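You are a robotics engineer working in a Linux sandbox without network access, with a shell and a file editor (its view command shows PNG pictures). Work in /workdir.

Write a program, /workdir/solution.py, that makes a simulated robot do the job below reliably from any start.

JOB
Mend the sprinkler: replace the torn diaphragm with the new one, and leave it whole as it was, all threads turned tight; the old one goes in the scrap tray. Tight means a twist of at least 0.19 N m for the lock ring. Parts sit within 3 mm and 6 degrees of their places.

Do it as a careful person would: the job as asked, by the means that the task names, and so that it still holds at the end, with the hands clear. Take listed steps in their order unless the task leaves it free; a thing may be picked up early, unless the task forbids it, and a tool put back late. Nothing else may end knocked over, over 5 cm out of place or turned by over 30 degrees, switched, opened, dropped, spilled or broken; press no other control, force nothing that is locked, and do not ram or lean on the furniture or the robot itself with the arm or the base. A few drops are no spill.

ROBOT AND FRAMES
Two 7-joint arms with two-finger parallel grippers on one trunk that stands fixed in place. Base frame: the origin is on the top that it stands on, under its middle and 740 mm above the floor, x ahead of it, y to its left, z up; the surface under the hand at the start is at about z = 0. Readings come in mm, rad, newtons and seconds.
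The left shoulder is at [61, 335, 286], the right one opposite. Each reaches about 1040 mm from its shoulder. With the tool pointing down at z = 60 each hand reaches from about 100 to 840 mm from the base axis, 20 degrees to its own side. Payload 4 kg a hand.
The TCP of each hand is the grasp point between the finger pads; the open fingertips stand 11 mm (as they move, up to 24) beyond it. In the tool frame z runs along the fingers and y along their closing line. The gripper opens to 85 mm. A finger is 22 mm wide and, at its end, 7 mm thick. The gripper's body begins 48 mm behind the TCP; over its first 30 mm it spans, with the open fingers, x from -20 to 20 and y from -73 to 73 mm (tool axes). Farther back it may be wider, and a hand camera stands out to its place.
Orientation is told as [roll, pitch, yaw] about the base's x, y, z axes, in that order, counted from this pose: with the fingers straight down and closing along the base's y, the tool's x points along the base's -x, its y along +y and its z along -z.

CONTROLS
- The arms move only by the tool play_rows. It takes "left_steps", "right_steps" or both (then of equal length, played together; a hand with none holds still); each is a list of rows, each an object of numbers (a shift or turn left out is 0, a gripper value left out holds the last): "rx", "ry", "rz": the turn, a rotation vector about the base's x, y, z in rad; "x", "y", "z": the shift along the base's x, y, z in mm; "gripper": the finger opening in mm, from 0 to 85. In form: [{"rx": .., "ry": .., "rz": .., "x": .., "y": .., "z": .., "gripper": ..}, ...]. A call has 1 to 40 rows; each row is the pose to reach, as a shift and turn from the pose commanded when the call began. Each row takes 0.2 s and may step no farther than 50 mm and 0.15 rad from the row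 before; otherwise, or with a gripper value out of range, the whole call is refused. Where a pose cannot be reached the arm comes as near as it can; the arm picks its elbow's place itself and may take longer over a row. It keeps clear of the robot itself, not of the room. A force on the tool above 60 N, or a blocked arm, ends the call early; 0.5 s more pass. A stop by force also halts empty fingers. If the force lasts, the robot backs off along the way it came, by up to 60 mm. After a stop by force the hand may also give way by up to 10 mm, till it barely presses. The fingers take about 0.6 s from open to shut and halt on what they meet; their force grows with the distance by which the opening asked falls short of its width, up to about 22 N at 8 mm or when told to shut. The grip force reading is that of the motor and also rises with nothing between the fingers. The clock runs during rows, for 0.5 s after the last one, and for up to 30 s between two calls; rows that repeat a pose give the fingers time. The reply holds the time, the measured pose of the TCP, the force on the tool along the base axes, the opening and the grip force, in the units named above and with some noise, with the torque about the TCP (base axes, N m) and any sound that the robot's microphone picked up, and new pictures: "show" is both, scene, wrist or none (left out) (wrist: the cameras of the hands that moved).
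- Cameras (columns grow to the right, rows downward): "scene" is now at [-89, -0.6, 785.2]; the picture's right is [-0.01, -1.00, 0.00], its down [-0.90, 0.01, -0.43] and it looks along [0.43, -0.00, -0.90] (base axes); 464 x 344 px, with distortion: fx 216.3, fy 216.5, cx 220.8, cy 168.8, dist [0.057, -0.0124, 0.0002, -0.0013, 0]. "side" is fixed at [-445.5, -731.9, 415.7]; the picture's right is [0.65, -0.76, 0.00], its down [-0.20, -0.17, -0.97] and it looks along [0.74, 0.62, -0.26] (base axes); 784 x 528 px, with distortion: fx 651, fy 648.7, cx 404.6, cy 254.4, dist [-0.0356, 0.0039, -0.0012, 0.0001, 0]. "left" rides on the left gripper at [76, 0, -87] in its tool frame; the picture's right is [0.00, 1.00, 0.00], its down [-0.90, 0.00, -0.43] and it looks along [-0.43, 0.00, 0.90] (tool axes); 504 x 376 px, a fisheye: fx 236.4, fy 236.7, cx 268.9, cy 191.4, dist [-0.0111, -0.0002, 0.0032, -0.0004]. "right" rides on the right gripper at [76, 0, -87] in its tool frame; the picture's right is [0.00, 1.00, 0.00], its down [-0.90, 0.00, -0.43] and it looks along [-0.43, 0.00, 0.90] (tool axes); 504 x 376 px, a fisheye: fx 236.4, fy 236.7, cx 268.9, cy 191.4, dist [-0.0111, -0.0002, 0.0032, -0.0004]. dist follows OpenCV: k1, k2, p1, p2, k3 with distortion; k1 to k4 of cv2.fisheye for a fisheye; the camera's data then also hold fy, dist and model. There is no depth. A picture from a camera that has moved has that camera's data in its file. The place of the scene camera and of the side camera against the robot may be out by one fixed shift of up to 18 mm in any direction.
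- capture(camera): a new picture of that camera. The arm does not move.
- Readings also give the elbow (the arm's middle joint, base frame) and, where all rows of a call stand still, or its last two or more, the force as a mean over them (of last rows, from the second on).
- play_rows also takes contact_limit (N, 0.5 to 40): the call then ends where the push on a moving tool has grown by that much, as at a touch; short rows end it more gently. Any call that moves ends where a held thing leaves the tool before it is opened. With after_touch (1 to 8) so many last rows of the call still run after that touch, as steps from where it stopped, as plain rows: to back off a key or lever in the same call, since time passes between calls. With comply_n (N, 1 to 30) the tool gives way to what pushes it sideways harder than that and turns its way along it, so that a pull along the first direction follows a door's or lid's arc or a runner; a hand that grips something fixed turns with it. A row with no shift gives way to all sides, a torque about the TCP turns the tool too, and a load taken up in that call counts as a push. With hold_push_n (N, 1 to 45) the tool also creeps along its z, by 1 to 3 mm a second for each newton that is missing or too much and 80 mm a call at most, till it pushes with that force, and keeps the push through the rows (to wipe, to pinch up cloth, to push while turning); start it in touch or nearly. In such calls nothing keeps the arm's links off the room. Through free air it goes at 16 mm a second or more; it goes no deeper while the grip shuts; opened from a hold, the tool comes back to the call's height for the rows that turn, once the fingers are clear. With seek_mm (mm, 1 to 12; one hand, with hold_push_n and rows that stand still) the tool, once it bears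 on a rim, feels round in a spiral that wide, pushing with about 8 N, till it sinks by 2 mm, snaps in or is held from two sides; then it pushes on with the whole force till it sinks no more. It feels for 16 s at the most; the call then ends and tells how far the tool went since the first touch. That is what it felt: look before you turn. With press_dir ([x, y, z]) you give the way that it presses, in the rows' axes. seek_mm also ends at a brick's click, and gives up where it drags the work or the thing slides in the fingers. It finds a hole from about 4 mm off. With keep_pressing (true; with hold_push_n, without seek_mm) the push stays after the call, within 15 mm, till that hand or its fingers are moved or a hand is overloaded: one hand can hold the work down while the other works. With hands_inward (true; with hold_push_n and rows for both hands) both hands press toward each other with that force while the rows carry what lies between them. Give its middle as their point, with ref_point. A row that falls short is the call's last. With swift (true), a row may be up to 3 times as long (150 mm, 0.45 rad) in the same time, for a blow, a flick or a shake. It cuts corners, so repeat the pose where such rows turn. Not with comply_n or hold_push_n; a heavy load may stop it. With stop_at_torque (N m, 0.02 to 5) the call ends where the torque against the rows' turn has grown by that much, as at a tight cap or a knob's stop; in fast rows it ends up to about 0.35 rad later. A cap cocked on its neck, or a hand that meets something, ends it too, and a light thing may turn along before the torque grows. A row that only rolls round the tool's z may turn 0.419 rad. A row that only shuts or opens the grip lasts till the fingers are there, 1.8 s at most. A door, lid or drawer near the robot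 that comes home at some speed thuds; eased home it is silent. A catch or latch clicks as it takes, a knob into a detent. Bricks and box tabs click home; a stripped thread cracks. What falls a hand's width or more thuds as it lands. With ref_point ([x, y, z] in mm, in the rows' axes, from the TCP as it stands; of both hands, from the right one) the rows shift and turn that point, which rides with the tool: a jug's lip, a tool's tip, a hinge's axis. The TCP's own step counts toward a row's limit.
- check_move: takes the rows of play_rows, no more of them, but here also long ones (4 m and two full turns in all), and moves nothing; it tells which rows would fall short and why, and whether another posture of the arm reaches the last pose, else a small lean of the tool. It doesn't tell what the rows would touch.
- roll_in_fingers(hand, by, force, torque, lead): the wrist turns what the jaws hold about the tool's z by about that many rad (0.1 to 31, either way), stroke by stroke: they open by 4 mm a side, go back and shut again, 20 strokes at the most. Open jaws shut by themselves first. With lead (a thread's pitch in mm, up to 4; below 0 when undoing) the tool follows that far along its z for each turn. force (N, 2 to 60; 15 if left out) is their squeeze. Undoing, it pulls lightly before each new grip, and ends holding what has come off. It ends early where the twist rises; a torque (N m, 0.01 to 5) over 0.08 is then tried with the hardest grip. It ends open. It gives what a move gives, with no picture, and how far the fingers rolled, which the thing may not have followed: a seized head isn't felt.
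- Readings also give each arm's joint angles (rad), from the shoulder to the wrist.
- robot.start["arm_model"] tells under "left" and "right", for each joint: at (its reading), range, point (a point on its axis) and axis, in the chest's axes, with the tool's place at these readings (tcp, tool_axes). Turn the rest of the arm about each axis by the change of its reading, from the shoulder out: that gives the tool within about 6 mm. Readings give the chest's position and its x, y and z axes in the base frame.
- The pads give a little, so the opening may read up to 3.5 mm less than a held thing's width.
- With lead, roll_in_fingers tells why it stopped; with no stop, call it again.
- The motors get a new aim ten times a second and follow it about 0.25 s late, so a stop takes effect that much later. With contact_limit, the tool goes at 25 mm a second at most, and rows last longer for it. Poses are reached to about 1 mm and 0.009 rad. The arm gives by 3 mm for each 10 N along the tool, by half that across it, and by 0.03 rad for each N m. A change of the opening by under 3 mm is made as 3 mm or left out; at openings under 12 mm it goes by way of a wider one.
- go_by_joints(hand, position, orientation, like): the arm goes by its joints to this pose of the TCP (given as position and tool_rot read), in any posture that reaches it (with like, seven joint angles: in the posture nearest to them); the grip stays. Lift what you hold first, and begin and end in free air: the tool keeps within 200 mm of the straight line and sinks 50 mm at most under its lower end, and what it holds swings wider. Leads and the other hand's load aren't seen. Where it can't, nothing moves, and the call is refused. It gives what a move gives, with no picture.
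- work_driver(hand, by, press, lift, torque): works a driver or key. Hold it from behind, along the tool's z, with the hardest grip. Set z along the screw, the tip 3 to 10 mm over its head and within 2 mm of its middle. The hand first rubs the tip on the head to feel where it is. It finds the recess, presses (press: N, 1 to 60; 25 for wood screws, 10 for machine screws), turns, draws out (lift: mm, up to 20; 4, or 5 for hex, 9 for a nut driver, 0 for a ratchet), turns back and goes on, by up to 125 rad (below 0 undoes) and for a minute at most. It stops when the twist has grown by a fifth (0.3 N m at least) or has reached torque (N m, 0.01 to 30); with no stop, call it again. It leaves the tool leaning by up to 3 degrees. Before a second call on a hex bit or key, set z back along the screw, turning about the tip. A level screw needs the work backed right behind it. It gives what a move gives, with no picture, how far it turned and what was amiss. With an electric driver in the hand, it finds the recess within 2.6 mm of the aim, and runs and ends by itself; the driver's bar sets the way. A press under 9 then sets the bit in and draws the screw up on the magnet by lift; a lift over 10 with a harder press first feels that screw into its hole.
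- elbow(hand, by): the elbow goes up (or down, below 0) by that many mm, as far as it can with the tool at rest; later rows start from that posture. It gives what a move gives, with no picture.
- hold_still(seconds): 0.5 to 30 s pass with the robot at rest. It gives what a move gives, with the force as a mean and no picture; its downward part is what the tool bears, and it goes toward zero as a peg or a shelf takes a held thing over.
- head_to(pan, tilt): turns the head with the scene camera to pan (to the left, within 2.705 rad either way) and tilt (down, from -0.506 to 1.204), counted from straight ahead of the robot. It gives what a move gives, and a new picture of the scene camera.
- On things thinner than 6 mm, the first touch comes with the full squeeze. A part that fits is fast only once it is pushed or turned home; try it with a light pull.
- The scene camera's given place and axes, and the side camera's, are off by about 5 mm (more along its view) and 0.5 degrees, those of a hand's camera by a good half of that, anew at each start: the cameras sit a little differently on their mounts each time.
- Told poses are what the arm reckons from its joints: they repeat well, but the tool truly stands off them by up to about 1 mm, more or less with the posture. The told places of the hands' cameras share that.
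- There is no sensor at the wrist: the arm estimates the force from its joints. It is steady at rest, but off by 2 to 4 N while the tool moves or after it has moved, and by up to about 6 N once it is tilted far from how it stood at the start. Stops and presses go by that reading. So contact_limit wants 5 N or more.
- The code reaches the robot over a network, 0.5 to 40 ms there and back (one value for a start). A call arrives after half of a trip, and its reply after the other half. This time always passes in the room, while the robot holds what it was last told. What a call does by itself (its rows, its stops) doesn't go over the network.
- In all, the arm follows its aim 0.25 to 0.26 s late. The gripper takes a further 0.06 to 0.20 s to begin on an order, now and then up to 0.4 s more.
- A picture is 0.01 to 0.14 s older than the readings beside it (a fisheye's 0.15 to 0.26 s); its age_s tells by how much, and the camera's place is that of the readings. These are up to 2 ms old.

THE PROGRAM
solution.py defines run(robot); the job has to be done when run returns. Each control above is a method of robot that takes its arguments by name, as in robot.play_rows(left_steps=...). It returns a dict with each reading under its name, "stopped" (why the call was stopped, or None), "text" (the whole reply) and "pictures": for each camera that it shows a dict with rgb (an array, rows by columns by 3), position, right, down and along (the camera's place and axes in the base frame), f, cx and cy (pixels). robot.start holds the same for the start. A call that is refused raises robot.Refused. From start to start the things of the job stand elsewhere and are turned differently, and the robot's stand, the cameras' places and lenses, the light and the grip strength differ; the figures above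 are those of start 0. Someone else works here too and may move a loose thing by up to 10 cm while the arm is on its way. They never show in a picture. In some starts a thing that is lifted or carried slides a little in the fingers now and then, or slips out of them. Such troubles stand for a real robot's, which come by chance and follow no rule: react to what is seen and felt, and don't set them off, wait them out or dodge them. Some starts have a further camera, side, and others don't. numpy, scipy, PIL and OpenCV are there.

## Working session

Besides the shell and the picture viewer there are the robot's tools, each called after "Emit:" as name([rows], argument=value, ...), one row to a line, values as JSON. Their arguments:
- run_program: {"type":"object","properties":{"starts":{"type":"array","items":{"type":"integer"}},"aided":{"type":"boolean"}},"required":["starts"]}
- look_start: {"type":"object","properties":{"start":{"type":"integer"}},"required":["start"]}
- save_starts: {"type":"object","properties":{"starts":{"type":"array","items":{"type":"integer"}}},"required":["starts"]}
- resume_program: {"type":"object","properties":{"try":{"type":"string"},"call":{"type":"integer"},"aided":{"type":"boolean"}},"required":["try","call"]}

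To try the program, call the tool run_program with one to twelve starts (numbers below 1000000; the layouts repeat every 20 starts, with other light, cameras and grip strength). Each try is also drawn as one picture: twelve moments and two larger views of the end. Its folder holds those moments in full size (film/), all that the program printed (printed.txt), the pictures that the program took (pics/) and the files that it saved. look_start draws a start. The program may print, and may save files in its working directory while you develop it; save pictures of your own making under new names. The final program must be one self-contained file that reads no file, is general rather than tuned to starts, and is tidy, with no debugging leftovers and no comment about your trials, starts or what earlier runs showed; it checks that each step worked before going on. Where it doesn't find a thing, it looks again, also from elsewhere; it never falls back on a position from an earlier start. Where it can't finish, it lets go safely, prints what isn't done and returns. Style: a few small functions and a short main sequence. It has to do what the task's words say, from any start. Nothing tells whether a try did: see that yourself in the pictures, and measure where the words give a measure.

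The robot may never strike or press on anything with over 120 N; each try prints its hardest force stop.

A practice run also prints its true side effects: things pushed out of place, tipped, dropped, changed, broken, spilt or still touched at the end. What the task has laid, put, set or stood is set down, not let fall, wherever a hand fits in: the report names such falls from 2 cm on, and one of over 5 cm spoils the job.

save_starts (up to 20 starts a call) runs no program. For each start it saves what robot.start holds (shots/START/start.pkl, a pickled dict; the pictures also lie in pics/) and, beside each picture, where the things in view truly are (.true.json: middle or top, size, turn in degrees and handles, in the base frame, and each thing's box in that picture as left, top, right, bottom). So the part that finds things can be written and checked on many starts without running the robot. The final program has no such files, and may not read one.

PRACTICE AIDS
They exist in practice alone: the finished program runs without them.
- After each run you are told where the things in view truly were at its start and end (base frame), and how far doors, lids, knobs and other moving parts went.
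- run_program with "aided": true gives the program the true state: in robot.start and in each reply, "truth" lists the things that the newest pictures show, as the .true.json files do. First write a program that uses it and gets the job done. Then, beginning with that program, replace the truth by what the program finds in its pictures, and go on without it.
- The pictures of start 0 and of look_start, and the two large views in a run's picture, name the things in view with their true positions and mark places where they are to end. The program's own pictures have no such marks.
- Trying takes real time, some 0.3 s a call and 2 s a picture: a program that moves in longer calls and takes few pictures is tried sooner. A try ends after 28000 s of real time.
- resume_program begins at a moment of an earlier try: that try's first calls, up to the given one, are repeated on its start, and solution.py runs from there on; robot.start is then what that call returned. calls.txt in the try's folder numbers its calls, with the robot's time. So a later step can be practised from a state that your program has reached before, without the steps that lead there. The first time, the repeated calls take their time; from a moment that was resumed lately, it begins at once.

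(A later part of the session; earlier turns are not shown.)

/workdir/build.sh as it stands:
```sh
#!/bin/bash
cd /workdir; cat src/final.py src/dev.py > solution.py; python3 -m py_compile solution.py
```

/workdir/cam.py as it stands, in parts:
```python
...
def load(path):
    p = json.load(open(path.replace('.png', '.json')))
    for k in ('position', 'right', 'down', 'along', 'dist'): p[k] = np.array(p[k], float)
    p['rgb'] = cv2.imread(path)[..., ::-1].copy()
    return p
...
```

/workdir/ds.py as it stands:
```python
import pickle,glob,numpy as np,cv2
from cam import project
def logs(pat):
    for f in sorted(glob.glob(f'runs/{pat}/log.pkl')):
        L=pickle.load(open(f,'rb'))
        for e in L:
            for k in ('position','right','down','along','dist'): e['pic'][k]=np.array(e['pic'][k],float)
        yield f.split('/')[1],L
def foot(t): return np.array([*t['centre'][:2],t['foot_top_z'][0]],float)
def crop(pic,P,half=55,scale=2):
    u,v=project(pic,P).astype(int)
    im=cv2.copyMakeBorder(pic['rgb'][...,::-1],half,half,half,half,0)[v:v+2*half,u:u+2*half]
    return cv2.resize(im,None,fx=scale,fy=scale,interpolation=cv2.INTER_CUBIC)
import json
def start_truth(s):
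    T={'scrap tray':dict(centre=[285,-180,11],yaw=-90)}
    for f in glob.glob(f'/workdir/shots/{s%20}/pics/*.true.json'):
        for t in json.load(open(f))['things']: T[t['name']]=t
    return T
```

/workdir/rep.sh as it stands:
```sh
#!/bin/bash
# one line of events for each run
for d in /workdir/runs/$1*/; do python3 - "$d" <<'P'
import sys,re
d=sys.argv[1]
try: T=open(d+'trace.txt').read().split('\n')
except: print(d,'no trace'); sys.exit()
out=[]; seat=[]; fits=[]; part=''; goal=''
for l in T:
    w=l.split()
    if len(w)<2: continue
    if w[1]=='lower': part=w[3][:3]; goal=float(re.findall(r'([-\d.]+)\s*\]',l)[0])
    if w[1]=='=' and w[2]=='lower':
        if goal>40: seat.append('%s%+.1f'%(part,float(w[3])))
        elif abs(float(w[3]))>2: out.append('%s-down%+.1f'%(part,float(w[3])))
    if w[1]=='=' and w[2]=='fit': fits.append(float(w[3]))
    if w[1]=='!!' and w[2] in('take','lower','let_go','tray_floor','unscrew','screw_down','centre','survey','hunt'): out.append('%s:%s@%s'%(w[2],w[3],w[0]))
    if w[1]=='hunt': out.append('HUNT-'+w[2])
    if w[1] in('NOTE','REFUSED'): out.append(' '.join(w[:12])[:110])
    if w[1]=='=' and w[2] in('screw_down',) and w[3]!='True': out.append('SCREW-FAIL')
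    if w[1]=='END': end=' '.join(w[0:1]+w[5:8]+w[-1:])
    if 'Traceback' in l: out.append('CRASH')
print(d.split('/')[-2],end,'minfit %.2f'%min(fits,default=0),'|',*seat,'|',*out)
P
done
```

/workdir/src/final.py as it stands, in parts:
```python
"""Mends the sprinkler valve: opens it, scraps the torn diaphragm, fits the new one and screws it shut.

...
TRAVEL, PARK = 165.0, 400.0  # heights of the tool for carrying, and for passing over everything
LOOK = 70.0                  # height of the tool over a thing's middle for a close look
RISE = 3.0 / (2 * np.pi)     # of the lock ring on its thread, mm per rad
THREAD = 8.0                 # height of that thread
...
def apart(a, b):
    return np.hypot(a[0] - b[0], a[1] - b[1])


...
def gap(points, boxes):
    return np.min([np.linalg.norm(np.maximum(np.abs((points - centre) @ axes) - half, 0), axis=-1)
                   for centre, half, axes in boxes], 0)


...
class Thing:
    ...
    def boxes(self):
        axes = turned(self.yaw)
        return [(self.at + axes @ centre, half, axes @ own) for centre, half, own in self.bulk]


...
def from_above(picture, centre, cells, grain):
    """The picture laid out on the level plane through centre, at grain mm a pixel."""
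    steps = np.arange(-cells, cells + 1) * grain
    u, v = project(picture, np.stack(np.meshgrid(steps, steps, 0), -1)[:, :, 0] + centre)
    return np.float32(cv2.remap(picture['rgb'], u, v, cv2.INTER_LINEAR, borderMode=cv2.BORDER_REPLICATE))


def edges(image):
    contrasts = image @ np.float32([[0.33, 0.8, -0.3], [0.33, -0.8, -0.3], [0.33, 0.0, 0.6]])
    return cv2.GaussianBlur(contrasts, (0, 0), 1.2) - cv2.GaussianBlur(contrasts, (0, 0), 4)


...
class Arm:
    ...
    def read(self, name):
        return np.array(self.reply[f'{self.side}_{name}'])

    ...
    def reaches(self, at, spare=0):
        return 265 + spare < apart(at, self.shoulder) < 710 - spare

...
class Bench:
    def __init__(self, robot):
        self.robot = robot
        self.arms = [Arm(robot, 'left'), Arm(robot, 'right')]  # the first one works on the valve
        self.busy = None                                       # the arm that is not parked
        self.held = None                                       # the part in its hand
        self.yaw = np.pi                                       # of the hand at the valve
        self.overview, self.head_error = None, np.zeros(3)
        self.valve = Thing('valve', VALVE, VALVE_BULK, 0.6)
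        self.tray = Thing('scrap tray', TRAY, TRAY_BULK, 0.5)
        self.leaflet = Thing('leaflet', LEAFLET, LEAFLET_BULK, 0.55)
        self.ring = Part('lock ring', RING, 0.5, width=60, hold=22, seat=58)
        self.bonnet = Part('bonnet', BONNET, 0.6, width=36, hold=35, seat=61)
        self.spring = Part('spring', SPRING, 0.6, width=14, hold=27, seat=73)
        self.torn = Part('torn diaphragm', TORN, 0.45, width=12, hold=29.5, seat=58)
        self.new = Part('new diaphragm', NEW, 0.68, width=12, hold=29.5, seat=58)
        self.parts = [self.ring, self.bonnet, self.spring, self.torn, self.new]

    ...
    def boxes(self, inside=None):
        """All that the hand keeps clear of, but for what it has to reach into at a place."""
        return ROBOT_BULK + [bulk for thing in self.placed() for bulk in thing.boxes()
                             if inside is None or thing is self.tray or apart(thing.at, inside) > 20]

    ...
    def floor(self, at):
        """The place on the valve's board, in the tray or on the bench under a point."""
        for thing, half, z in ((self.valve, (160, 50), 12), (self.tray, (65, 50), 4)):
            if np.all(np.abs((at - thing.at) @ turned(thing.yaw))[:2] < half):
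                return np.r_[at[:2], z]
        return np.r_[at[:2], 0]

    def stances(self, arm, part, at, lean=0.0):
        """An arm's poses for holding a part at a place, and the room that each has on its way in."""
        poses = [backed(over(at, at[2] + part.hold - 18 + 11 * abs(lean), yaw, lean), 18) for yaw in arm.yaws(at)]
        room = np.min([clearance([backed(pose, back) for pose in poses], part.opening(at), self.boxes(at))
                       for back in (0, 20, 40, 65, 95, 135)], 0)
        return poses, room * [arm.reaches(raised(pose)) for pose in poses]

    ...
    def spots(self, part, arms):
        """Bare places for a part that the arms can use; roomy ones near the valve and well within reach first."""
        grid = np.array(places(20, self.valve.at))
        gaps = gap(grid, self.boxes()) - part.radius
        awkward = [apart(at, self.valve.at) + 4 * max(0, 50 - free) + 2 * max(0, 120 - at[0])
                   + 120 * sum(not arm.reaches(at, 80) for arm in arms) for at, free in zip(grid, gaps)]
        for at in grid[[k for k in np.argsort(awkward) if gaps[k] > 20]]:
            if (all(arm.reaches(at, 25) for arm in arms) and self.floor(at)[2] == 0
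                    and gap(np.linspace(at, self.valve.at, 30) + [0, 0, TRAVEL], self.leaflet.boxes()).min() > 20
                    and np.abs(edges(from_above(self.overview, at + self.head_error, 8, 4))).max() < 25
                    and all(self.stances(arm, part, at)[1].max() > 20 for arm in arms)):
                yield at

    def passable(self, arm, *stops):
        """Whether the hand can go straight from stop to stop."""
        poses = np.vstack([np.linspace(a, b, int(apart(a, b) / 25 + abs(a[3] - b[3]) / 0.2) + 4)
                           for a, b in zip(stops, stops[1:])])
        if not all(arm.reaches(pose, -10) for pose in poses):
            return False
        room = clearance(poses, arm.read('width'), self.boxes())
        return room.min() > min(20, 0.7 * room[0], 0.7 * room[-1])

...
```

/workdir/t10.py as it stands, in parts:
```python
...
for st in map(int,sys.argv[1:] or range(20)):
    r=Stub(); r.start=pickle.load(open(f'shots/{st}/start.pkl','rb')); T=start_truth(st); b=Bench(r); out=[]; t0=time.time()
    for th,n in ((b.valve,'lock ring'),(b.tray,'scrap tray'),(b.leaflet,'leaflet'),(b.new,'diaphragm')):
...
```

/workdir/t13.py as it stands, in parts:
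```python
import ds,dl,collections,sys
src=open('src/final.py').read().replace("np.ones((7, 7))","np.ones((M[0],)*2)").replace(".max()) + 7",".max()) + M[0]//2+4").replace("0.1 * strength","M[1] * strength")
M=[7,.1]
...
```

View /workdir/shots/18/pics/000_scene.png

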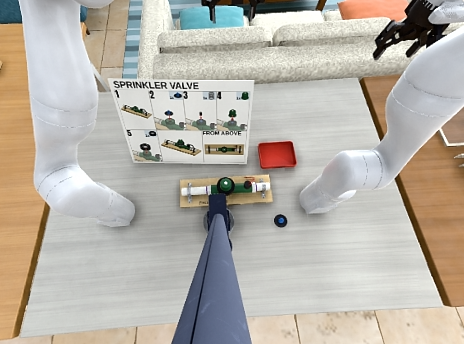

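```bash
cd /workdir && cat > t14.py <<'E'
import pickle,sys,time,numpy as np
from ds import start_truth, logs
exec(open('src/final.py').read())
np.set_printoptions(precision=1,suppress=True,linewidth=200)
over_pics={int(n.split('start')[1]):L[0]['pic'] for n,L in logs('01[78]*')}
class Stub:
    class Refused(Exception): pass
st=int(sys.argv[1])
r=Stub(); r.start=pickle.load(open(f'shots/{st}/start.pkl','rb')); T=start_truth(st); b=Bench(r)
for th,n in ((b.valve,'lock ring'),(b.tray,'scrap tray'),(b.leaflet,'leaflet'),(b.new,'diaphragm')):
    th.at=np.r_[T[n]['centre'][:2],0.]; th.yaw=np.radians(T[n]['yaw']) if th is not b.new else 0
    print(n,th.at,th.yaw)
b.overview=over_pics[st]
for arm in b.arms:
  part=b.bonnet
  print(arm.side)
  for x in range(640,-1,-20):
    row=''
    for y in range(480,-481,-20):
        at=np.array([x,y,0.])
        g=gap(at[None],b.boxes())[0]-part.radius
        if g<=20: c='#'
        elif not arm.reaches(at,25): c='.'
        elif b.floor(at)[2]: c='f'
        elif gap(np.linspace(at, b.valve.at, 30) + [0, 0, TRAVEL], b.leaflet.boxes()).min() <= 20: c='l'
        elif np.abs(edges(from_above(b.overview, at, 8, 4))).max()>=25: c='e'
        elif b.stances(arm,part,at)[1].max()<=20: c='s'
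        else: c='O'
        row+=c+' '
    print('%4d'%x,row)
E
python3 t14.py 18
```

```text
lock ring [110. -30.   0.] -1.5707963267948966
scrap tray [ 235. -230.    0.] -1.5707963267948966
leaflet [320.  86.   0.] -1.6406094968746698
diaphragm [  -5. -208.    0.] 0
left
 640 l l l l l l l l l l l l l l l l l l l l l l l l l l . . . . . . . . . . . . . . . . . . . . . . . 
 620 l l l l l l l l l l l l l l l l l l l l l l l l l l l l . . . . . . . . . . . . . . . . . . . . . 
 600 l l l l l l l l l l l l l l l l l l l l l l l l l l l l l . . . . . . . . . . . . . . . . . . . . 
 580 l l l l l l l l l l l l l l l l l l l l l l l l l l l l l l . . . . . . . . . . . . . . . . . . . 
 560 l l l l l l l l l l l l l l l l l l l l l l l l l l l l l l l . . . . . . . . . . . . . . . . . . 
 540 l l l l l l l l l l l l l l l l l l l l l l l l l l l l l l l l . . . . . . . . . . . . . . . . . 
 520 l l l l l l l l l l l l l l l l l l l l l l l l l l l l l l l l l . . . . . . . . . . . . . . . . 
 500 l l l l l l l l l l l l l l l l l l l l l l l l l l l l l l l l l l . . . . . . . . . . . . . . . 
 480 l l l l l l l l l l l l l l l l l l l l l l l l l l l l l l l l l l l . . . . . . . . . . . . . . 
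 460 l l l l l l l l # # # # # # # # # # # # # # l l l l l l l l l l l l l l . . . . . . . . . . . . . 
 440 l l l l l l l l # # # # # # # # # # # # # # # # # # # # # # # # l l l l . . . . . . . . . . . . . 
 420 l l l l l l l l # # # # # # # # # # # # # # # # # # # # # # # # # l l l O . . . . . . . . . . . . 
 400 O l l l l l l l # # # # # # # # # # # # # # # # # # # # # # # # # l l O O O . . . . . . . . . . . 
 380 O O O l l l l l # # # # # # # # # # # # # # # # # # # # # # # # # l s O O O . . . . . . . . . . . 
 360 O O O O O l l l # # # # # # # # # # # # # # # # # # # # # # # # # l s O O O O . . . . . . . . . . 
 340 O O O O . . . . # # # # # # # # # # # # # # # # # # # # # # # # # s s O O O O . . . . . . . . . . 
 320 O O . . . . . . # # # # # # # # # # # # # # # # # # # # # # # # # # # # # # # # . . . . . . . . . 
 300 . . . . . . . . # # # # # # # # # # # # # # # # # # # # # # # # # # # # # # # # # . . . . . . . . 
 280 . . . . . . . . # # # # # # # # # # # # # # # # # # # # # # # # # # # # # # # # # . . . . . . . . 
 260 . . . . . . . # # # # # # # # # # # # # # # # # # # # # # # # # # # # # # # # # # . . . . . . . . 
 240 . . . . . . . # # # # # # # # # # # # # # # # # # # # # # # # # # # # # # # # # # . . . . . . . . 
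 220 . . . . . . . # # # # # # # # # # # # # # # # # # # # # # # # # # # # # # # # # # . . . . . . . . 
 200 . . . . . . . . # # # # # # # # # # # # # # # # # # # # # # # # # # # # # # # # # s . . . . . . . 
 180 . . . . . . . . . . . . . . . . # # # # # # # # # # # # # # # # # # # # # # # # # s . . . . . . . 
 160 . . . . # # # # # # # # . . . . # # # # # # # # # # # # # # # # # # # # # # # # # # # # # . . . . 
 140 . . . # # # # # # # # # # . . # # # # # # # # # # # # # # # # # # # # # # # # # # # # # # # . . . 
 120 . . . # # # # # # # # # # . . # # # # # # # # # # # # # # # # # # # # # # # # # # # # # # # . . . 
 100 . . . # # # # # # # # # # . . # # # # # # # # # # # # # # # # # # # # # # # # # # # # # # # . . . 
  80 . . . # # # # # # # # # # . . # # # # # # # # # # # # # # # # # # # # # # # # # # # # # # # . . . 
  60 . . . # # # # # # # # # # . . . # # # # # # # # # # # # # # # # # # # # # # # # # # # # # # . . . 
  40 . . . # # # # # # # # # # . . . # # # # # # # # # # # # # # # # # # # # # # # # # # # # # # . . . 
  20 . . . # # # # # # # # # # . . . . # # # # # # # # # # # # # # # # # # # # # # # # # # # # # . . . 
   0 . . . # # # # # # # # # # . . . . . . . # # # # # # # # # s s s # # # # # # # # # # # # # # . . . 
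right
 640 . . . . . . . . . . . . . . . . . . . . . . . l l l l l l l l l l l l l l l l l l l O O O O O O O 
 620 . . . . . . . . . . . . . . . . . . . . . l l l l l l l l l l l l l l l l l l l l l O O O O O O O 
 600 . . . . . . . . . . . . . . . . . . . . l l l l l l l l l l l l l l l l l l l l l e e e O e e e e 
 580 . . . . . . . . . . . . . . . . . . . l l l l l l l l l l l l l l l l l l l l l l O O O O O O O e 
 560 . . . . . . . . . . . . . . . . . . l l l l l l l l l l l l l l l l l l l l l l O O O O O O O O O 
 540 . . . . . . . . . . . . . . . . . l l l l l l l l l l l l l l l l l l l l l l O O O O O O O O O O 
 520 . . . . . . . . . . . . . . . . l l l l l l l l l l l l l l l l l l l l l l l O O O O O O O O O O 
 500 . . . . . . . . . . . . . . . l l l l l l l l l l l l l l l l l l l l l l l O O O O O O O O O O O 
 480 . . . . . . . . . . . . . . l l l l l l l l l l l l l l l l l l l l l l l O O O O O O O O O O O O 
 460 . . . . . . . . # # # # # # # # # # # # # # l l l l l l l l l l l l l l l O O O O O O O O O O O O 
 440 . . . . . . . . # # # # # # # # # # # # # # # # # # # # # # # # l l l l O O O O O O O O O O O O O 
 420 . . . . . . . . # # # # # # # # # # # # # # # # # # # # # # # # # l l l O O O O O O O O O O O O O 
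 400 . . . . . . . . # # # # # # # # # # # # # # # # # # # # # # # # # l l O O O O O O O O O O O O O O 
 380 . . . . . . . . # # # # # # # # # # # # # # # # # # # # # # # # # l s O O O O O O O O O O O O O O 
 360 . . . . . . . . # # # # # # # # # # # # # # # # # # # # # # # # # l s O O O O O O O O O O O O O O 
 340 . . . . . . . . # # # # # # # # # # # # # # # # # # # # # # # # # s s O O . . . . . . . . O O O O 
 320 . . . . . . . . # # # # # # # # # # # # # # # # # # # # # # # # # # # # # # # # . . . . . . . O O 
 300 . . . . . . . . # # # # # # # # # # # # # # # # # # # # # # # # # # # # # # # # # . . . . . . . . 
 280 . . . . . . . . # # # # # # # # # # # # # # # # # # # # # # # # # # # # # # # # # . . . . . . . . 
 260 . . . . . . . # # # # # # # # # # # # # # # # # # # # # # # # # # # # # # # # # # . . . . . . . . 
 240 . . . . . . . # # # # # # # # # # # # # # # # # # # # # # # # # # # # # # # # # # . . . . . . . . 
 220 . . . . . . . # # # # # # # # # # # # # # # # # # # # # # # # # # # # # # # # # # . . . . . . . . 
 200 . . . . . . . O # # # # # # # # # # # # # # # # # # # # # # # # # # # # # # # # # . . . . . . . . 
 180 . . . . . . . e s s s s s s O O # # # # # # # # # # # # # # # # # # # # # # # # # . . . . . . . . 
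 160 . . . . # # # # # # # # s s s O # # # # # # # # # # # # # # # # # # # # # # # # # # # # # . . . . 
 140 . . . # # # # # # # # # # s s # # # # # # # # # # # # # # # # # # # # # # # # # # # # # # # . . . 
 120 . . . # # # # # # # # # # s s # # # # # # # # # # # # # # # # # # # # # # # # # # # # # # # . . . 
 100 . . . # # # # # # # # # # s s # # # # # # # # # # # # # # # # # # # # # # # # # # # # # # # . . . 
  80 . . . # # # # # # # # # # s s # # # # # # # # # # # # # # # # # # # # # # # # # # # # # # # . . . 
  60 . . . # # # # # # # # # # s s s # # # # # # # # # # # # # # # # # # # # # # # # # # # # # # . . . 
  40 . . . # # # # # # # # # # s s s # # # # # # # # # # # # # # # # # # # # # # # # # # # # # # . . . 
  20 . . . # # # # # # # # # # s s s O # # # # # # # # # # # # # # # # # # # # # # # # # # # # # . . . 
   0 . . . # # # # # # # # # # s s O O O O s # # # # # # # # # . . . # # # # # # # # # # # # # # . . . 
```

```bash
cd /workdir && python3 - <<'E'
s=open('src/final.py').read()
old=s[s.index("        for at in grid[[k for k in np.argsort(awkward)"):s.index("    def passable(")]
new='''        offered = []
        for at in grid[[k for k in np.argsort(awkward) if gaps[k] > 20]]:
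            if (all(apart(at, other) > 70 for other in offered) and self.floor(at)[2] == 0
                    and all(arm.reaches(at, 25) for arm in arms)
                    and np.abs(edges(from_above(self.overview, at + self.head_error, 8, 4))).max() < 25
                    and all(self.stances(arm, part, at)[1].max() > 20 for arm in arms)):
                offered.append(at)
                yield at

'''
s=s.replace(old,new)
open('src/final.py','w').write(s)
E
(python3 t10.py 0 1 2 3 4 5 6 7 8 9 > /tmp/a.txt &  python3 t10.py 10 11 12 13 14 15 16 17 18 19 > /tmp/b.txt; wait); cat /tmp/a.txt /tmp/b.txt
```

```text
0 left [-1.5  1.5] l:loc[420, -160] via[ 360. -160.    1.] via[ 360. -160.    1.] l:bon[40, -120] l:spr[200, -220] via[ 360.  -160.     1.7] via[ 360. -160.    1.] 3s
1 left [-1.5  1.5] l:loc[400, 120] l:bon[400, 240] l:spr[420, 40] 2s
2 left [-1.5  1.5] l:loc[280, 20] l:bon[280, 140] l:spr[280, -60] via[ 200.  -160.    -0.1] 2s
3 right [-1.5  1.5] r:loc[420, 180] r:bon[460, -60] r:spr[320, 160] 2s
4 left [-1.5  1.5] l:loc[380, 120] l:bon[400, 20] l:spr[400, 220] l:new[140, -60] lean0.35 2s
5 left [-1.5  1.5] l:loc[440, 60] l:bon[440, 180] l:spr[200, 0] 1s
6 right [-1.5  1.5] r:loc[280, 160] r:bon[260, 60] r:spr[280, 260] l:new[420, -40] via[320.    0.    3.6] 2s
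7 left [-1.5  1.5] l:loc[300, 80] l:bon[280, -20] l:spr[320, 180] 2s
8 left [-1.5  1.5] l:loc[400, 100] l:bon[380, 200] l:spr[160, -20] 1s
9 left [-1.5  1.5] l:loc[200, 0] l:bon[420, 200] l:spr[220, -140] 2s
10 left [-1.5  1.5] l:loc[400, 60] l:bon[380, 160] l:spr[160, -20] 2s
11 right [-1.5  1.5] r:loc[300, 120] r:bon[280, 220] r:spr[280, 20] l:new[340, 40] 2s
12 left [-1.5  1.5] l:loc[200, -240] l:bon[100, -120] l:spr[300, 80] r:new[460, -180] lean0.35 via[ 360. -160.    2.] 3s
13 left [-1.5  1.5] l:loc[340, -60] l:bon[360, 140] l:spr[380, 40] 2s
14 left [-1.5  1.5] l:loc[400, 260] l:bon[380, 60] l:spr[160, -20] 2s
15 left [-1.5  1.5] l:loc[380, 100] l:bon[380, 200] l:spr[160, -20] 2s
16 left [-0.3  0.4] l:loc[240, 20] l:bon[220, -60] l:spr[240, 100] 2s
17 right [-1.5  1.5] r:loc[340, 120] r:bon[100, 160] via[160.  160.    5.7] via[160.  160.    5.7] r:spr[380, 200] via[160. 160.   6.] via[160.  160.    5.7] 2s
18 left [-0.6  0.3] l:loc[360, -220] via[ 280.  -240.     2.7] via[ 280.  -240.     2.7] l:bon[420, 380] l:bon[460, -180] via[ 320.  -280.     2.9] via[ 320.  -280.     2.9] l:spr[0, -140] via[ 120.  -120.    -0.5] via[ 80.  -80.   -0.5] via[ 280.  -240.     2.2] via[ 320.  -280.     2.9] via[ 200. -160.    2.] via[ 280.  -240.     2.7] 19s
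19 left [-1.5  1.5] l:loc[200, -240] l:bon[320, 20] l:spr[220, -160] 3s
```

```bash
cd /workdir && ./build.sh
```

```text
(no output)
```

Emit:
run_program(starts=[20,38,30,34,35,39], aided=true)

```text
start 20: the program ran to its end; ended at 567 s after 349 calls; force stops 0; side effects: none; picture: runs/022_start20/film.png
truly, at the start (base frame, mm): diaphragm middle [126.0, -205.0, 11.0], turned 53.0 degrees; valve bonnet middle [160.0, 20.0, 80.0], turned -90.0 degrees; lock ring middle [160.0, 20.0, 60.0], turned -90.0 degrees; valve scrap top [285.0, -180.0, 4.0], turned -90.0 degrees; leaflet middle [399.0, 142.0, 133.0], turned -101.0 degrees; scrap tray middle [285.0, -180.0, 11.0], turned -90.0 degrees
truly, at the end (base frame, mm): diaphragm middle [160.0, 20.0, 69.0], turned 166.0 degrees; valve bonnet middle [160.0, 20.0, 80.0], turned -90.0 degrees; lock ring middle [160.0, 20.0, 60.0], turned 42.0 degrees; torn diaphragm middle [285.0, -181.0, 15.0], turned -110.0 degrees; valve scrap top [285.0, -180.0, 4.0], turned -90.0 degrees

start 38: the program ran to its end; ended at 798 s after 484 calls; force stops 0; side effects: none; picture: runs/022_start38/film.png
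truly, at the start (base frame, mm): diaphragm middle [-5.0, -208.0, 11.0], turned -109.0 degrees; valve bonnet middle [110.0, -30.0, 80.0], turned -90.0 degrees; lock ring middle [110.0, -30.0, 60.0], turned -90.0 degrees; valve scrap top [235.0, -230.0, 4.0], turned -90.0 degrees; leaflet middle [320.0, 86.0, 133.0], turned -94.0 degrees; scrap tray middle [235.0, -230.0, 11.0], turned -90.0 degrees
truly, at the end (base frame, mm): diaphragm middle [110.0, -30.0, 69.0], turned 87.0 degrees; valve bonnet middle [110.0, -31.0, 80.0], turned -89.0 degrees; lock ring middle [110.0, -30.0, 60.0], turned -58.0 degrees; torn diaphragm middle [235.0, -230.0, 15.0], turned -89.0 degrees; valve scrap top [235.0, -230.0, 4.0], turned -90.0 degrees

start 30: the program ran to its end; ended at 484 s after 296 calls; force stops 0; side effects: none; picture: runs/022_start30/film.png
truly, at the start (base frame, mm): diaphragm middle [200.0, -131.0, 11.0], turned -171.0 degrees; valve bonnet middle [260.0, 70.0, 80.0], turned -90.0 degrees; lock ring middle [260.0, 70.0, 60.0], turned -90.0 degrees; valve scrap top [385.0, -130.0, 4.0], turned -90.0 degrees; leaflet middle [574.0, 204.0, 133.0], turned -87.0 degrees; scrap tray middle [385.0, -130.0, 11.0], turned -90.0 degrees
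truly, at the end (base frame, mm): diaphragm middle [260.0, 70.0, 69.0], turned -99.0 degrees; valve bonnet middle [260.0, 70.0, 80.0], turned -89.0 degrees; lock ring middle [260.0, 70.0, 60.0], turned 42.0 degrees; torn diaphragm middle [384.0, -130.0, 15.0], turned -58.0 degrees; valve scrap top [385.0, -131.0, 4.0], turned -90.0 degrees

start 34: the program ran to its end; ended at 492 s after 295 calls; force stops 0; side effects: none; picture: runs/022_start34/film.png
truly, at the start (base frame, mm): diaphragm middle [402.0, 147.0, 11.0], turned 45.0 degrees; valve bonnet middle [260.0, 120.0, 80.0], turned -90.0 degrees; lock ring middle [260.0, 120.0, 60.0], turned -90.0 degrees; valve scrap top [385.0, -80.0, 4.0], turned -90.0 degrees; leaflet middle [597.0, 97.0, 133.0], turned -85.0 degrees; scrap tray middle [385.0, -80.0, 11.0], turned -90.0 degrees
truly, at the end (base frame, mm): diaphragm middle [260.0, 120.0, 69.0], turned 112.0 degrees; valve bonnet middle [260.0, 120.0, 80.0], turned -90.0 degrees; lock ring middle [260.0, 120.0, 60.0], turned 33.0 degrees; torn diaphragm middle [384.0, -81.0, 15.0], turned -70.0 degrees; valve scrap top [385.0, -80.0, 4.0], turned -90.0 degrees; long divider middle [331.0, -810.0, 24.0], turned -90.0 degrees; long divider middle [298.0, -810.0, 24.0], turned -90.0 degrees; short divider middle [265.0, -810.0, 24.0], turned -90.0 degrees; short divider middle [232.0, -810.0, 24.0], turned -90.0 degrees; slotted block middle [265.0, -810.0, 9.0], turned -90.0 degrees; name plate middle [199.0, -810.0, 25.0], turned -90.0 degrees

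start 35: the program ran to its end; ended at 590 s after 370 calls; force stops 0; side effects: none; picture: runs/022_start35/film.png
truly, at the start (base frame, mm): diaphragm middle [158.0, -123.0, 11.0], turned 76.0 degrees; valve bonnet middle [260.0, 120.0, 80.0], turned -90.0 degrees; lock ring middle [260.0, 120.0, 60.0], turned -90.0 degrees; valve scrap top [385.0, -80.0, 4.0], turned -90.0 degrees; leaflet middle [538.0, 216.0, 133.0], turned -87.0 degrees; scrap tray middle [385.0, -80.0, 11.0], turned -90.0 degrees
truly, at the end (base frame, mm): diaphragm middle [147.0, -334.0, 10.0], turned -178.0 degrees; valve spring middle [161.0, -20.0, 8.0], turned -66.0 degrees; valve bonnet middle [380.0, 200.0, 19.0], turned -92.0 degrees; lock ring middle [380.0, 100.0, 10.0], turned -120.0 degrees; torn diaphragm middle [384.0, -78.0, 15.0], turned -70.0 degrees; valve scrap top [385.0, -80.0, 4.0], turned -90.0 degrees; scrap tray middle [385.0, -80.0, 11.0], turned -90.0 degrees; long divider middle [331.0, -810.0, 24.0], turned -90.0 degrees; long divider middle [298.0, -810.0, 24.0], turned -90.0 degrees; short divider middle [265.0, -810.0, 24.0], turned -90.0 degrees; short divider middle [232.0, -810.0, 24.0], turned -90.0 degrees; slotted block middle [265.0, -810.0, 9.0], turned -90.0 degrees; name plate middle [199.0, -810.0, 25.0], turned -90.0 degrees
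Stopped: the left arm did not get through. Not done: fit the new diaphragm; fit the spring; fit the bonnet; screw the lock ring tight

start 39: the program ran to its end; ended at 541 s after 337 calls; force stops 0; side effects: none; picture: runs/022_start39/film.png
truly, at the start (base frame, mm): diaphragm middle [134.0, -149.0, 11.0], turned -151.0 degrees; valve bonnet middle [210.0, 70.0, 80.0], turned -90.0 degrees; lock ring middle [210.0, 70.0, 60.0], turned -90.0 degrees; valve scrap top [335.0, -130.0, 4.0], turned -90.0 degrees; leaflet middle [441.0, 188.0, 133.0], turned -73.0 degrees; scrap tray middle [335.0, -130.0, 11.0], turned -90.0 degrees
truly, at the end (base frame, mm): diaphragm middle [210.0, 70.0, 69.0], turned -108.0 degrees; valve bonnet middle [210.0, 70.0, 80.0], turned -91.0 degrees; lock ring middle [210.0, 70.0, 60.0], turned 45.0 degrees; torn diaphragm middle [335.0, -129.0, 15.0], turned -53.0 degrees; valve scrap top [335.0, -131.0, 4.0], turned -90.0 degrees
```

```bash
cd /workdir && ./rep.sh 022; grep -n "bring new" -A70 runs/022_start35/trace.txt | cut -c1-220
```

```text
022_start20 567.1 [160.27 19.91 0. left minfit 0.54 | new+0.3 spr+5.0 spr-2.8 bon-0.3 loc-0.1 |
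022_start30 484.5 [259.82 69.97 0. left minfit 0.57 | new-0.5 spr-3.4 bon-0.9 loc+0.6 |
022_start34 492.4 [259.79 119.85 0. left minfit 0.56 | new+0.1 spr-3.0 bon-0.4 loc+0.3 |
022_start35 589.9 [259.9 120.03 0. left minfit 0.37 | new+3.7 | lower:Lost@327.4 HUNT-new 578.5 NOTE play_rows ['left hand out of reach, approached as far as 578.5 REFUSED go_by_joints it found no way there; nothing moved take:Lost@586.2 HUNT-new 588.0 NOTE play_rows ['left hand out of reach, approached as far as hunt:Unfinished@588.0
022_start38 798.1 [109.77 -29.97 0. left minfit 0.49 | new+2.9 new-1.2 spr-2.5 bon+0.0 loc+15.0 loc+0.7 | lower:Blocked@253.3 lower:Blocked@260.6 lower:Blocked@392.1 lower:Blocked@399.2 lower:Blocked@407.0 lower:Blocked@414.4 lower:Blocked@421.9 new-down+2.9
022_start39 541.1 [209.99 70.31 0. left minfit 0.14 | new+3.2 new-0.7 spr-1.6 bon+0.0 loc-0.1 | tor-down+5.8 take:Lost@268.3 HUNT-new
```

View /workdir/runs/022_start35/film.png

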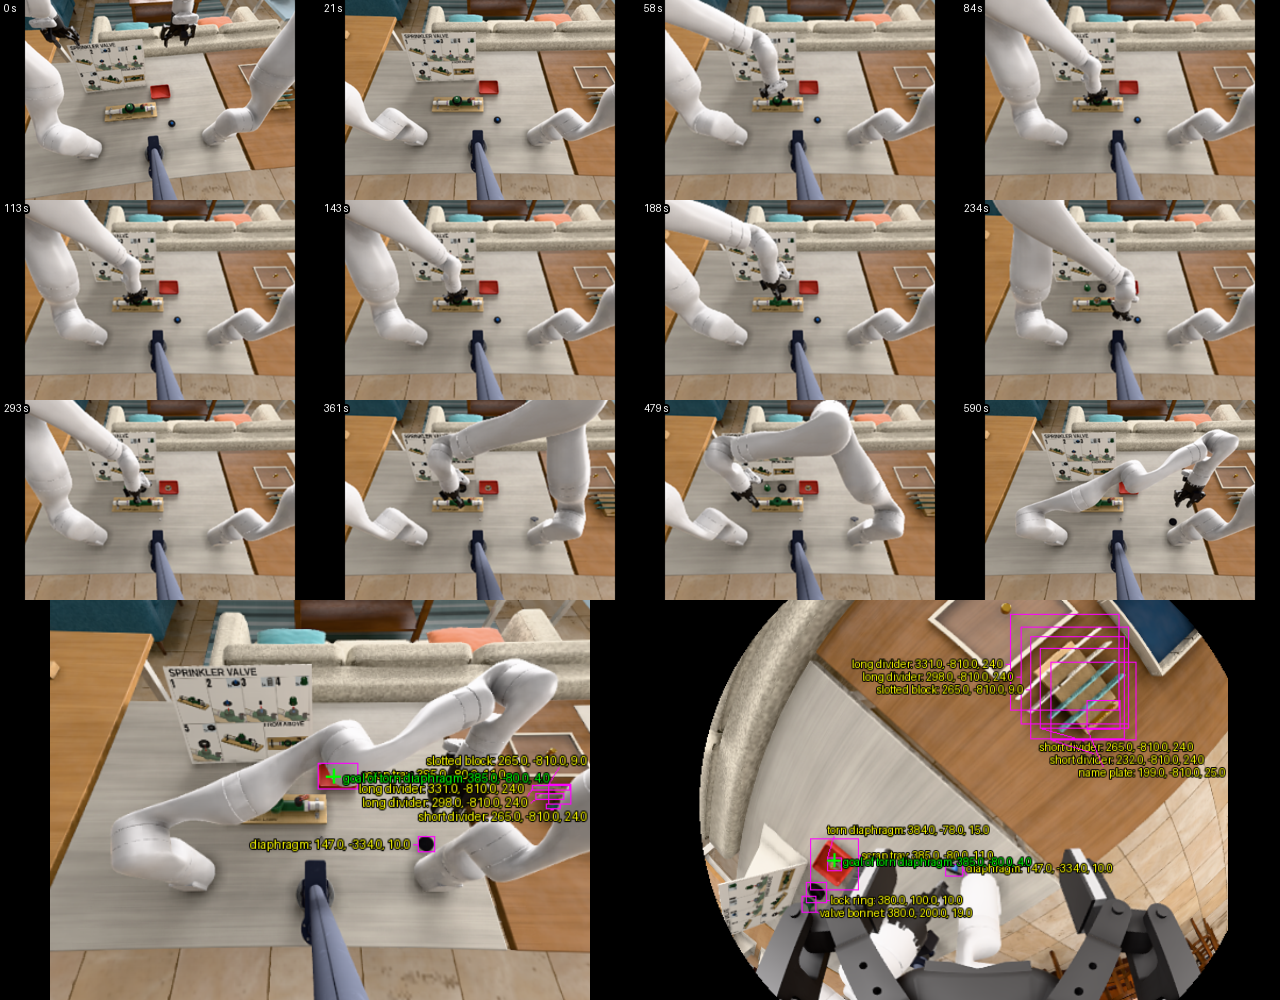

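```bash
cd /workdir && grep -n "bring  new" -A200 runs/022_start35/trace.txt | grep -v "= best\|door\|swing" | cut -c1-200 | head -90
```

```text
101: 262.2 bring  new diaphragm valve
102- 262.2   take  new diaphragm (left,right)
104- 267.5     sight left new diaphragm [ 158.35 -123.05   29.5     1.48    0.      0.  ]
105- 269.5       PIC 12 #161 left dia[158, -123, 0] spr[161, -20, 0] bon[380, 200, 0] rin[380, 100, 0] torn[384, -78, 4] tra[385, -80, 0]
106- 269.5       = fit 0.85 [ 158.12 -121.98    0.  ]
107- 269.5     = sight [ 158.12 -121.98    0.  ]
108- 272.5     . #163 [10]   [ 158.3 -121.8   29.7] yaw 1.487 w 36.0 F [ 0.7 -0.4  0.7] Tz 0.07
109- 282.4   = take (left,0.00)
110- 282.4   lower  left new diaphragm [259.9  120.03  58.  ]
111- 292.9     . #175 [6]  STOP the force on the tool  [259.9 119.8  91.2] yaw 2.032 w 12.2 F [ 0.5  0.1 -1.1] Tz 0.04
112- 292.9   = lower 3.70
113- 292.9   lay_aside  left new diaphragm (left) 0.00
114- 292.9     lower  left new diaphragm [ 220. -120.    0.] 0.00
115- 301.7       . #181 [6]  STOP the force on the tool  [ 220.4 -119.7   29.5] yaw 2.061 w 12.2 F [-0.5 -1.5  1.6] Tz 0.15
116- 301.7     = lower 0.00
117- 301.7     let_go  left new diaphragm [ 220. -120.    0.]
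118- 302.8       sight left new diaphragm [ 220.4  -119.7    29.5     2.06    0.      0.  ]
119- 304.7         PIC 13 #185 left dia[221, -120, 0] spr[161, -20, 0] bon[380, 200, 0] rin[380, 100, 0] torn[384, -78, 4] tra[385, -80, 0]
120- 304.7         = fit 0.87 [ 219.7  -118.91    0.  ]
121- 304.7       = sight [ 219.7  -118.91    0.  ]
122- 304.7   take  new diaphragm (left,right)
124- 311.3     sight left new diaphragm [ 219.7  -118.91   29.5     0.56    0.      0.  ]
125- 313.4       PIC 14 #192 left dia[221, -120, 0] spr[161, -20, 0] bon[380, 200, 0] rin[380, 100, 0] torn[384, -78, 4] tra[385, -80, 0]
126- 313.4       = fit 0.82 [ 221.62 -119.66    0.  ]
127- 313.4     = sight [ 221.62 -119.66    0.  ]
128- 316.3     . #194 [10]   [ 221.8 -119.1   29.1] yaw 0.562 w 36.4 F [ 0.4 -0.6  0.7] Tz -0.05
129- 325.6   = take (left,0.00)
130- 325.6   lower  left new diaphragm [259.9  120.03  58.  ]
131- 327.4     . #202   STOP the held thing left th [244.1  20.3 164.6] yaw 2.042 w 0.0 F [ 1.  -1.9 -0.8] Tz 0.0
132- 327.4   !! lower Lost 
133- 327.4   hunt  new diaphragm
134- 331.0     POSTURE 0.55 [ 1.15  0.31  0.15  2.   -0.06  0.83  0.07] [ 0.72  0.34 -0.4   1.99  0.17  0.84 -0.17] left
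135- 333.6     PIC 15 #208 left dia[159, -342, -19]/136 spr[161, -20, 0] bon[380, 200, 0] rin[380, 100, 0] torn[384, -78, 4] tra[385, -80, 0]
137- 337.9     PIC 16 #214 left dia[159, -342, -19]/136 spr[161, -20, 0] bon[380, 200, 0] rin[380, 100, 0] torn[384, -78, 4] tra[385, -80, 0]
139- 342.9     PIC 17 #220 left dia[159, -342, -19]/136 spr[161, -20, 0] bon[380, 200, 0] rin[380, 100, 0] torn[384, -78, 4] tra[385, -80, 0]
143- 363.3     PIC 18 #231 right dia[159, -342, -19]/136 spr[161, -20, 0] bon[380, 200, 0] rin[380, 100, 0] torn[384, -78, 4] tra[385, -80, 0]
145- 368.1     PIC 19 #237 right dia[159, -342, -19]/136 spr[161, -20, 0] bon[380, 200, 0] rin[380, 100, 0] torn[384, -78, 4] tra[385, -80, 0]
147- 374.0     PIC 20 #243 right dia[159, -342, -19]/136 spr[161, -20, 0] bon[380, 200, 0] rin[380, 100, 0] torn[384, -78, 4] tra[385, -80, 0]
151- 394.9     PIC 21 #254 left dia[159, -342, -19]/136 spr[161, -20, 0] bon[380, 200, 0] rin[380, 100, 0] torn[384, -78, 4] tra[385, -80, 0]
153- 399.7     PIC 22 #260 left dia[159, -342, -19]/136 spr[161, -20, 0] bon[380, 200, 0] rin[380, 100, 0] torn[384, -78, 4] tra[385, -80, 0]
157- 421.9     PIC 23 #271 right dia[159, -342, -19]/136 spr[161, -20, 0] bon[380, 200, 0] rin[380, 100, 0] torn[384, -78, 4] tra[385, -80, 0]
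159- 429.4     PIC 24 #277 right dia[159, -342, -19]/136 spr[161, -20, 0] bon[380, 200, 0] rin[380, 100, 0] torn[384, -78, 4] tra[385, -80, 0]
163- 451.3     PIC 25 #288 left dia[159, -342, -19]/136 spr[161, -20, 0] bon[380, 200, 0] rin[380, 100, 0] torn[384, -78, 4] tra[385, -80, 0]
165- 457.6     PIC 26 #294 left dia[159, -342, -19]/136 spr[161, -20, 0] bon[380, 200, 0] rin[380, 100, 0] torn[384, -78, 4] tra[385, -80, 0]
169- 477.9     PIC 27 #305 right dia[159, -342, -19]/136 spr[161, -20, 0] bon[380, 200, 0] rin[380, 100, 0] torn[384, -78, 4] tra[385, -80, 0]
171- 485.0     PIC 28 #311 right dia[159, -342, -19]/136 spr[161, -20, 0] bon[380, 200, 0] rin[380, 100, 0] torn[384, -78, 4] tra[385, -80, 0]
173- 492.5     PIC 29 #317 right dia[159, -342, -19]/136 spr[161, -20, 0] bon[380, 200, 0] rin[380, 100, 0] torn[384, -78, 4] tra[385, -80, 0]
177- 517.2     PIC 30 #328 left dia[159, -342, -19]/136 spr[161, -20, 0] bon[380, 200, 0] rin[380, 100, 0] torn[384, -78, 4] tra[385, -80, 0]
181- 540.5     PIC 31 #339 right dia[159, -342, -19]/136 spr[161, -20, 0] bon[380, 200, 0] rin[380, 100, 0] torn[384, -78, 4]
183- 541.5     VIA [  0.   120.   165.     2.74   0.     0.  ] [120.    80.   165.     2.47   0.     0.  ] [ 320.   -240.    165.      1.97    0.      0.  ]
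184- 549.5     POSTURE 0.44 [ 0.41  0.14  0.08  2.24 -0.01  0.76 -1.48] [ 0.01  0.16 -0.36  2.23  0.08  0.76 -1.59] right
185- 551.5     PIC 32 #346 right dia[159, -342, -19]/136 spr[161, -20, 0] bon[380, 200, 0] rin[380, 100, 0] torn[384, -78, 4] tra[385, -80, 0]
189- 571.8     PIC 33 #357 left dia[159, -342, -19]/136 spr[161, -20, 0] bon[380, 200, 0] rin[380, 100, 0] torn[384, -78, 4] tra[385, -80, 0]
191- 571.8   take  new diaphragm (left,right)
192- 573.0     VIA [   0.   -120.    165.      2.04    0.      0.  ] [ 160.   -160.    165.      3.07    0.      0.  ] [ 213.3  -341.57  165.      3.07   -0.35    0.  ]
193- 578.5     NOTE play_rows ['left hand out of reach, approached as far as the arm can: row 5 (row 5: joint 4 at its end (1 is at the shoulder); short by 10.0 mm and 0.017 rad)']
194- 578.5     REFUSED go_by_joints it found no way there; nothing moved
195- 579.8     sight left new diaphragm [ 164.98 -338.     32.26    3.07   -0.35    0.  ]
196- 582.9       PIC 34 #364 left dia[159, -342, -19]/136 spr[161, -20, 0] bon[380, 200, 0] rin[380, 100, 0] torn[384, -78, 4] tra[385, -80, 0]
197- 582.9       = fit 0.37 [ 155.24 -340.88    0.  ]
198- 582.9     = sight [ 155.24 -340.88    0.  ]
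199- 586.2     . #366 [10]  STOP the force on the tool  [ 166.2 -343.4   44.2] yaw 3.068 w 36.0 F [ 2.2 -0.8  0.8] Tz 0.0
200- 586.2   !! take Lost 
201- 586.2   hunt  new diaphragm
202- 588.0     NOTE play_rows ['left hand out of reach, approached as far as the arm can: row 3 (row 3: joint 4 at its end (1 is at the shoulder); short by 18.0 mm and 0.0 rad)']
203- 588.0   !! hunt Unfinished the left arm did not get through
204- 588.0 !! bring Unfinished the left arm did not get through
205- 588.0 leave 
206- 589.9 END cpu 19 valve [259.9  120.03   0.  ] squint [array([-4.01, -1.  ,  0.  ]), array([0., 0., 0.])] left
```

```bash
cd /workdir && for d in runs/*/; do n=$(grep -c "left the tool" $d/calls.txt 2>/dev/null); echo -n "$(basename $d):$n "; done; echo; head -5 runs/022_start35/calls.txt | cut -c1-300; ls runs/022_start35; grep -l "left th" runs/*/trace.txt runs/*/printed.txt
```

```text
002_start1:0 003_start1:0 004_start1:0 005_start1:0 006_start1:0 007_start1:0 008_start1:0 009_start1:0 010_start1:0 011_start1:0 012_start1:0 013_start1:0 014_start16:0 014_start18:0 015_start1:0 016_start12:0 016_start5:0 017_start12:0 017_start5:0 018_start0:0 018_start11:0 018_start13:0 018_start16:0 018_start17:0 018_start18:0 018_start2:0 018_start3:0 018_start6:0 018_start8:0 019_start1:0 019_start2:0 019_start9:0 020_start1:0 020_start4:0 021_start0:0 021_start12:0 021_start16:0 021_start18:0 021_start4:0 021_start7:0 022_start20:0 022_start30:0 022_start34:0 022_start35:0 022_start38:0 022_start39:0 
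1 1.1 s play_rows
2 2.1 s play_rows
3 10.4 s go_by_joints
4 18.5 s go_by_joints
5 19.6 s head_to
calls.txt
film
film.png
log2.pkl
pics
printed.txt
solution.py
trace.txt
runs/022_start35/trace.txt
runs/018_start18/printed.txt
runs/018_start2/printed.txt
```

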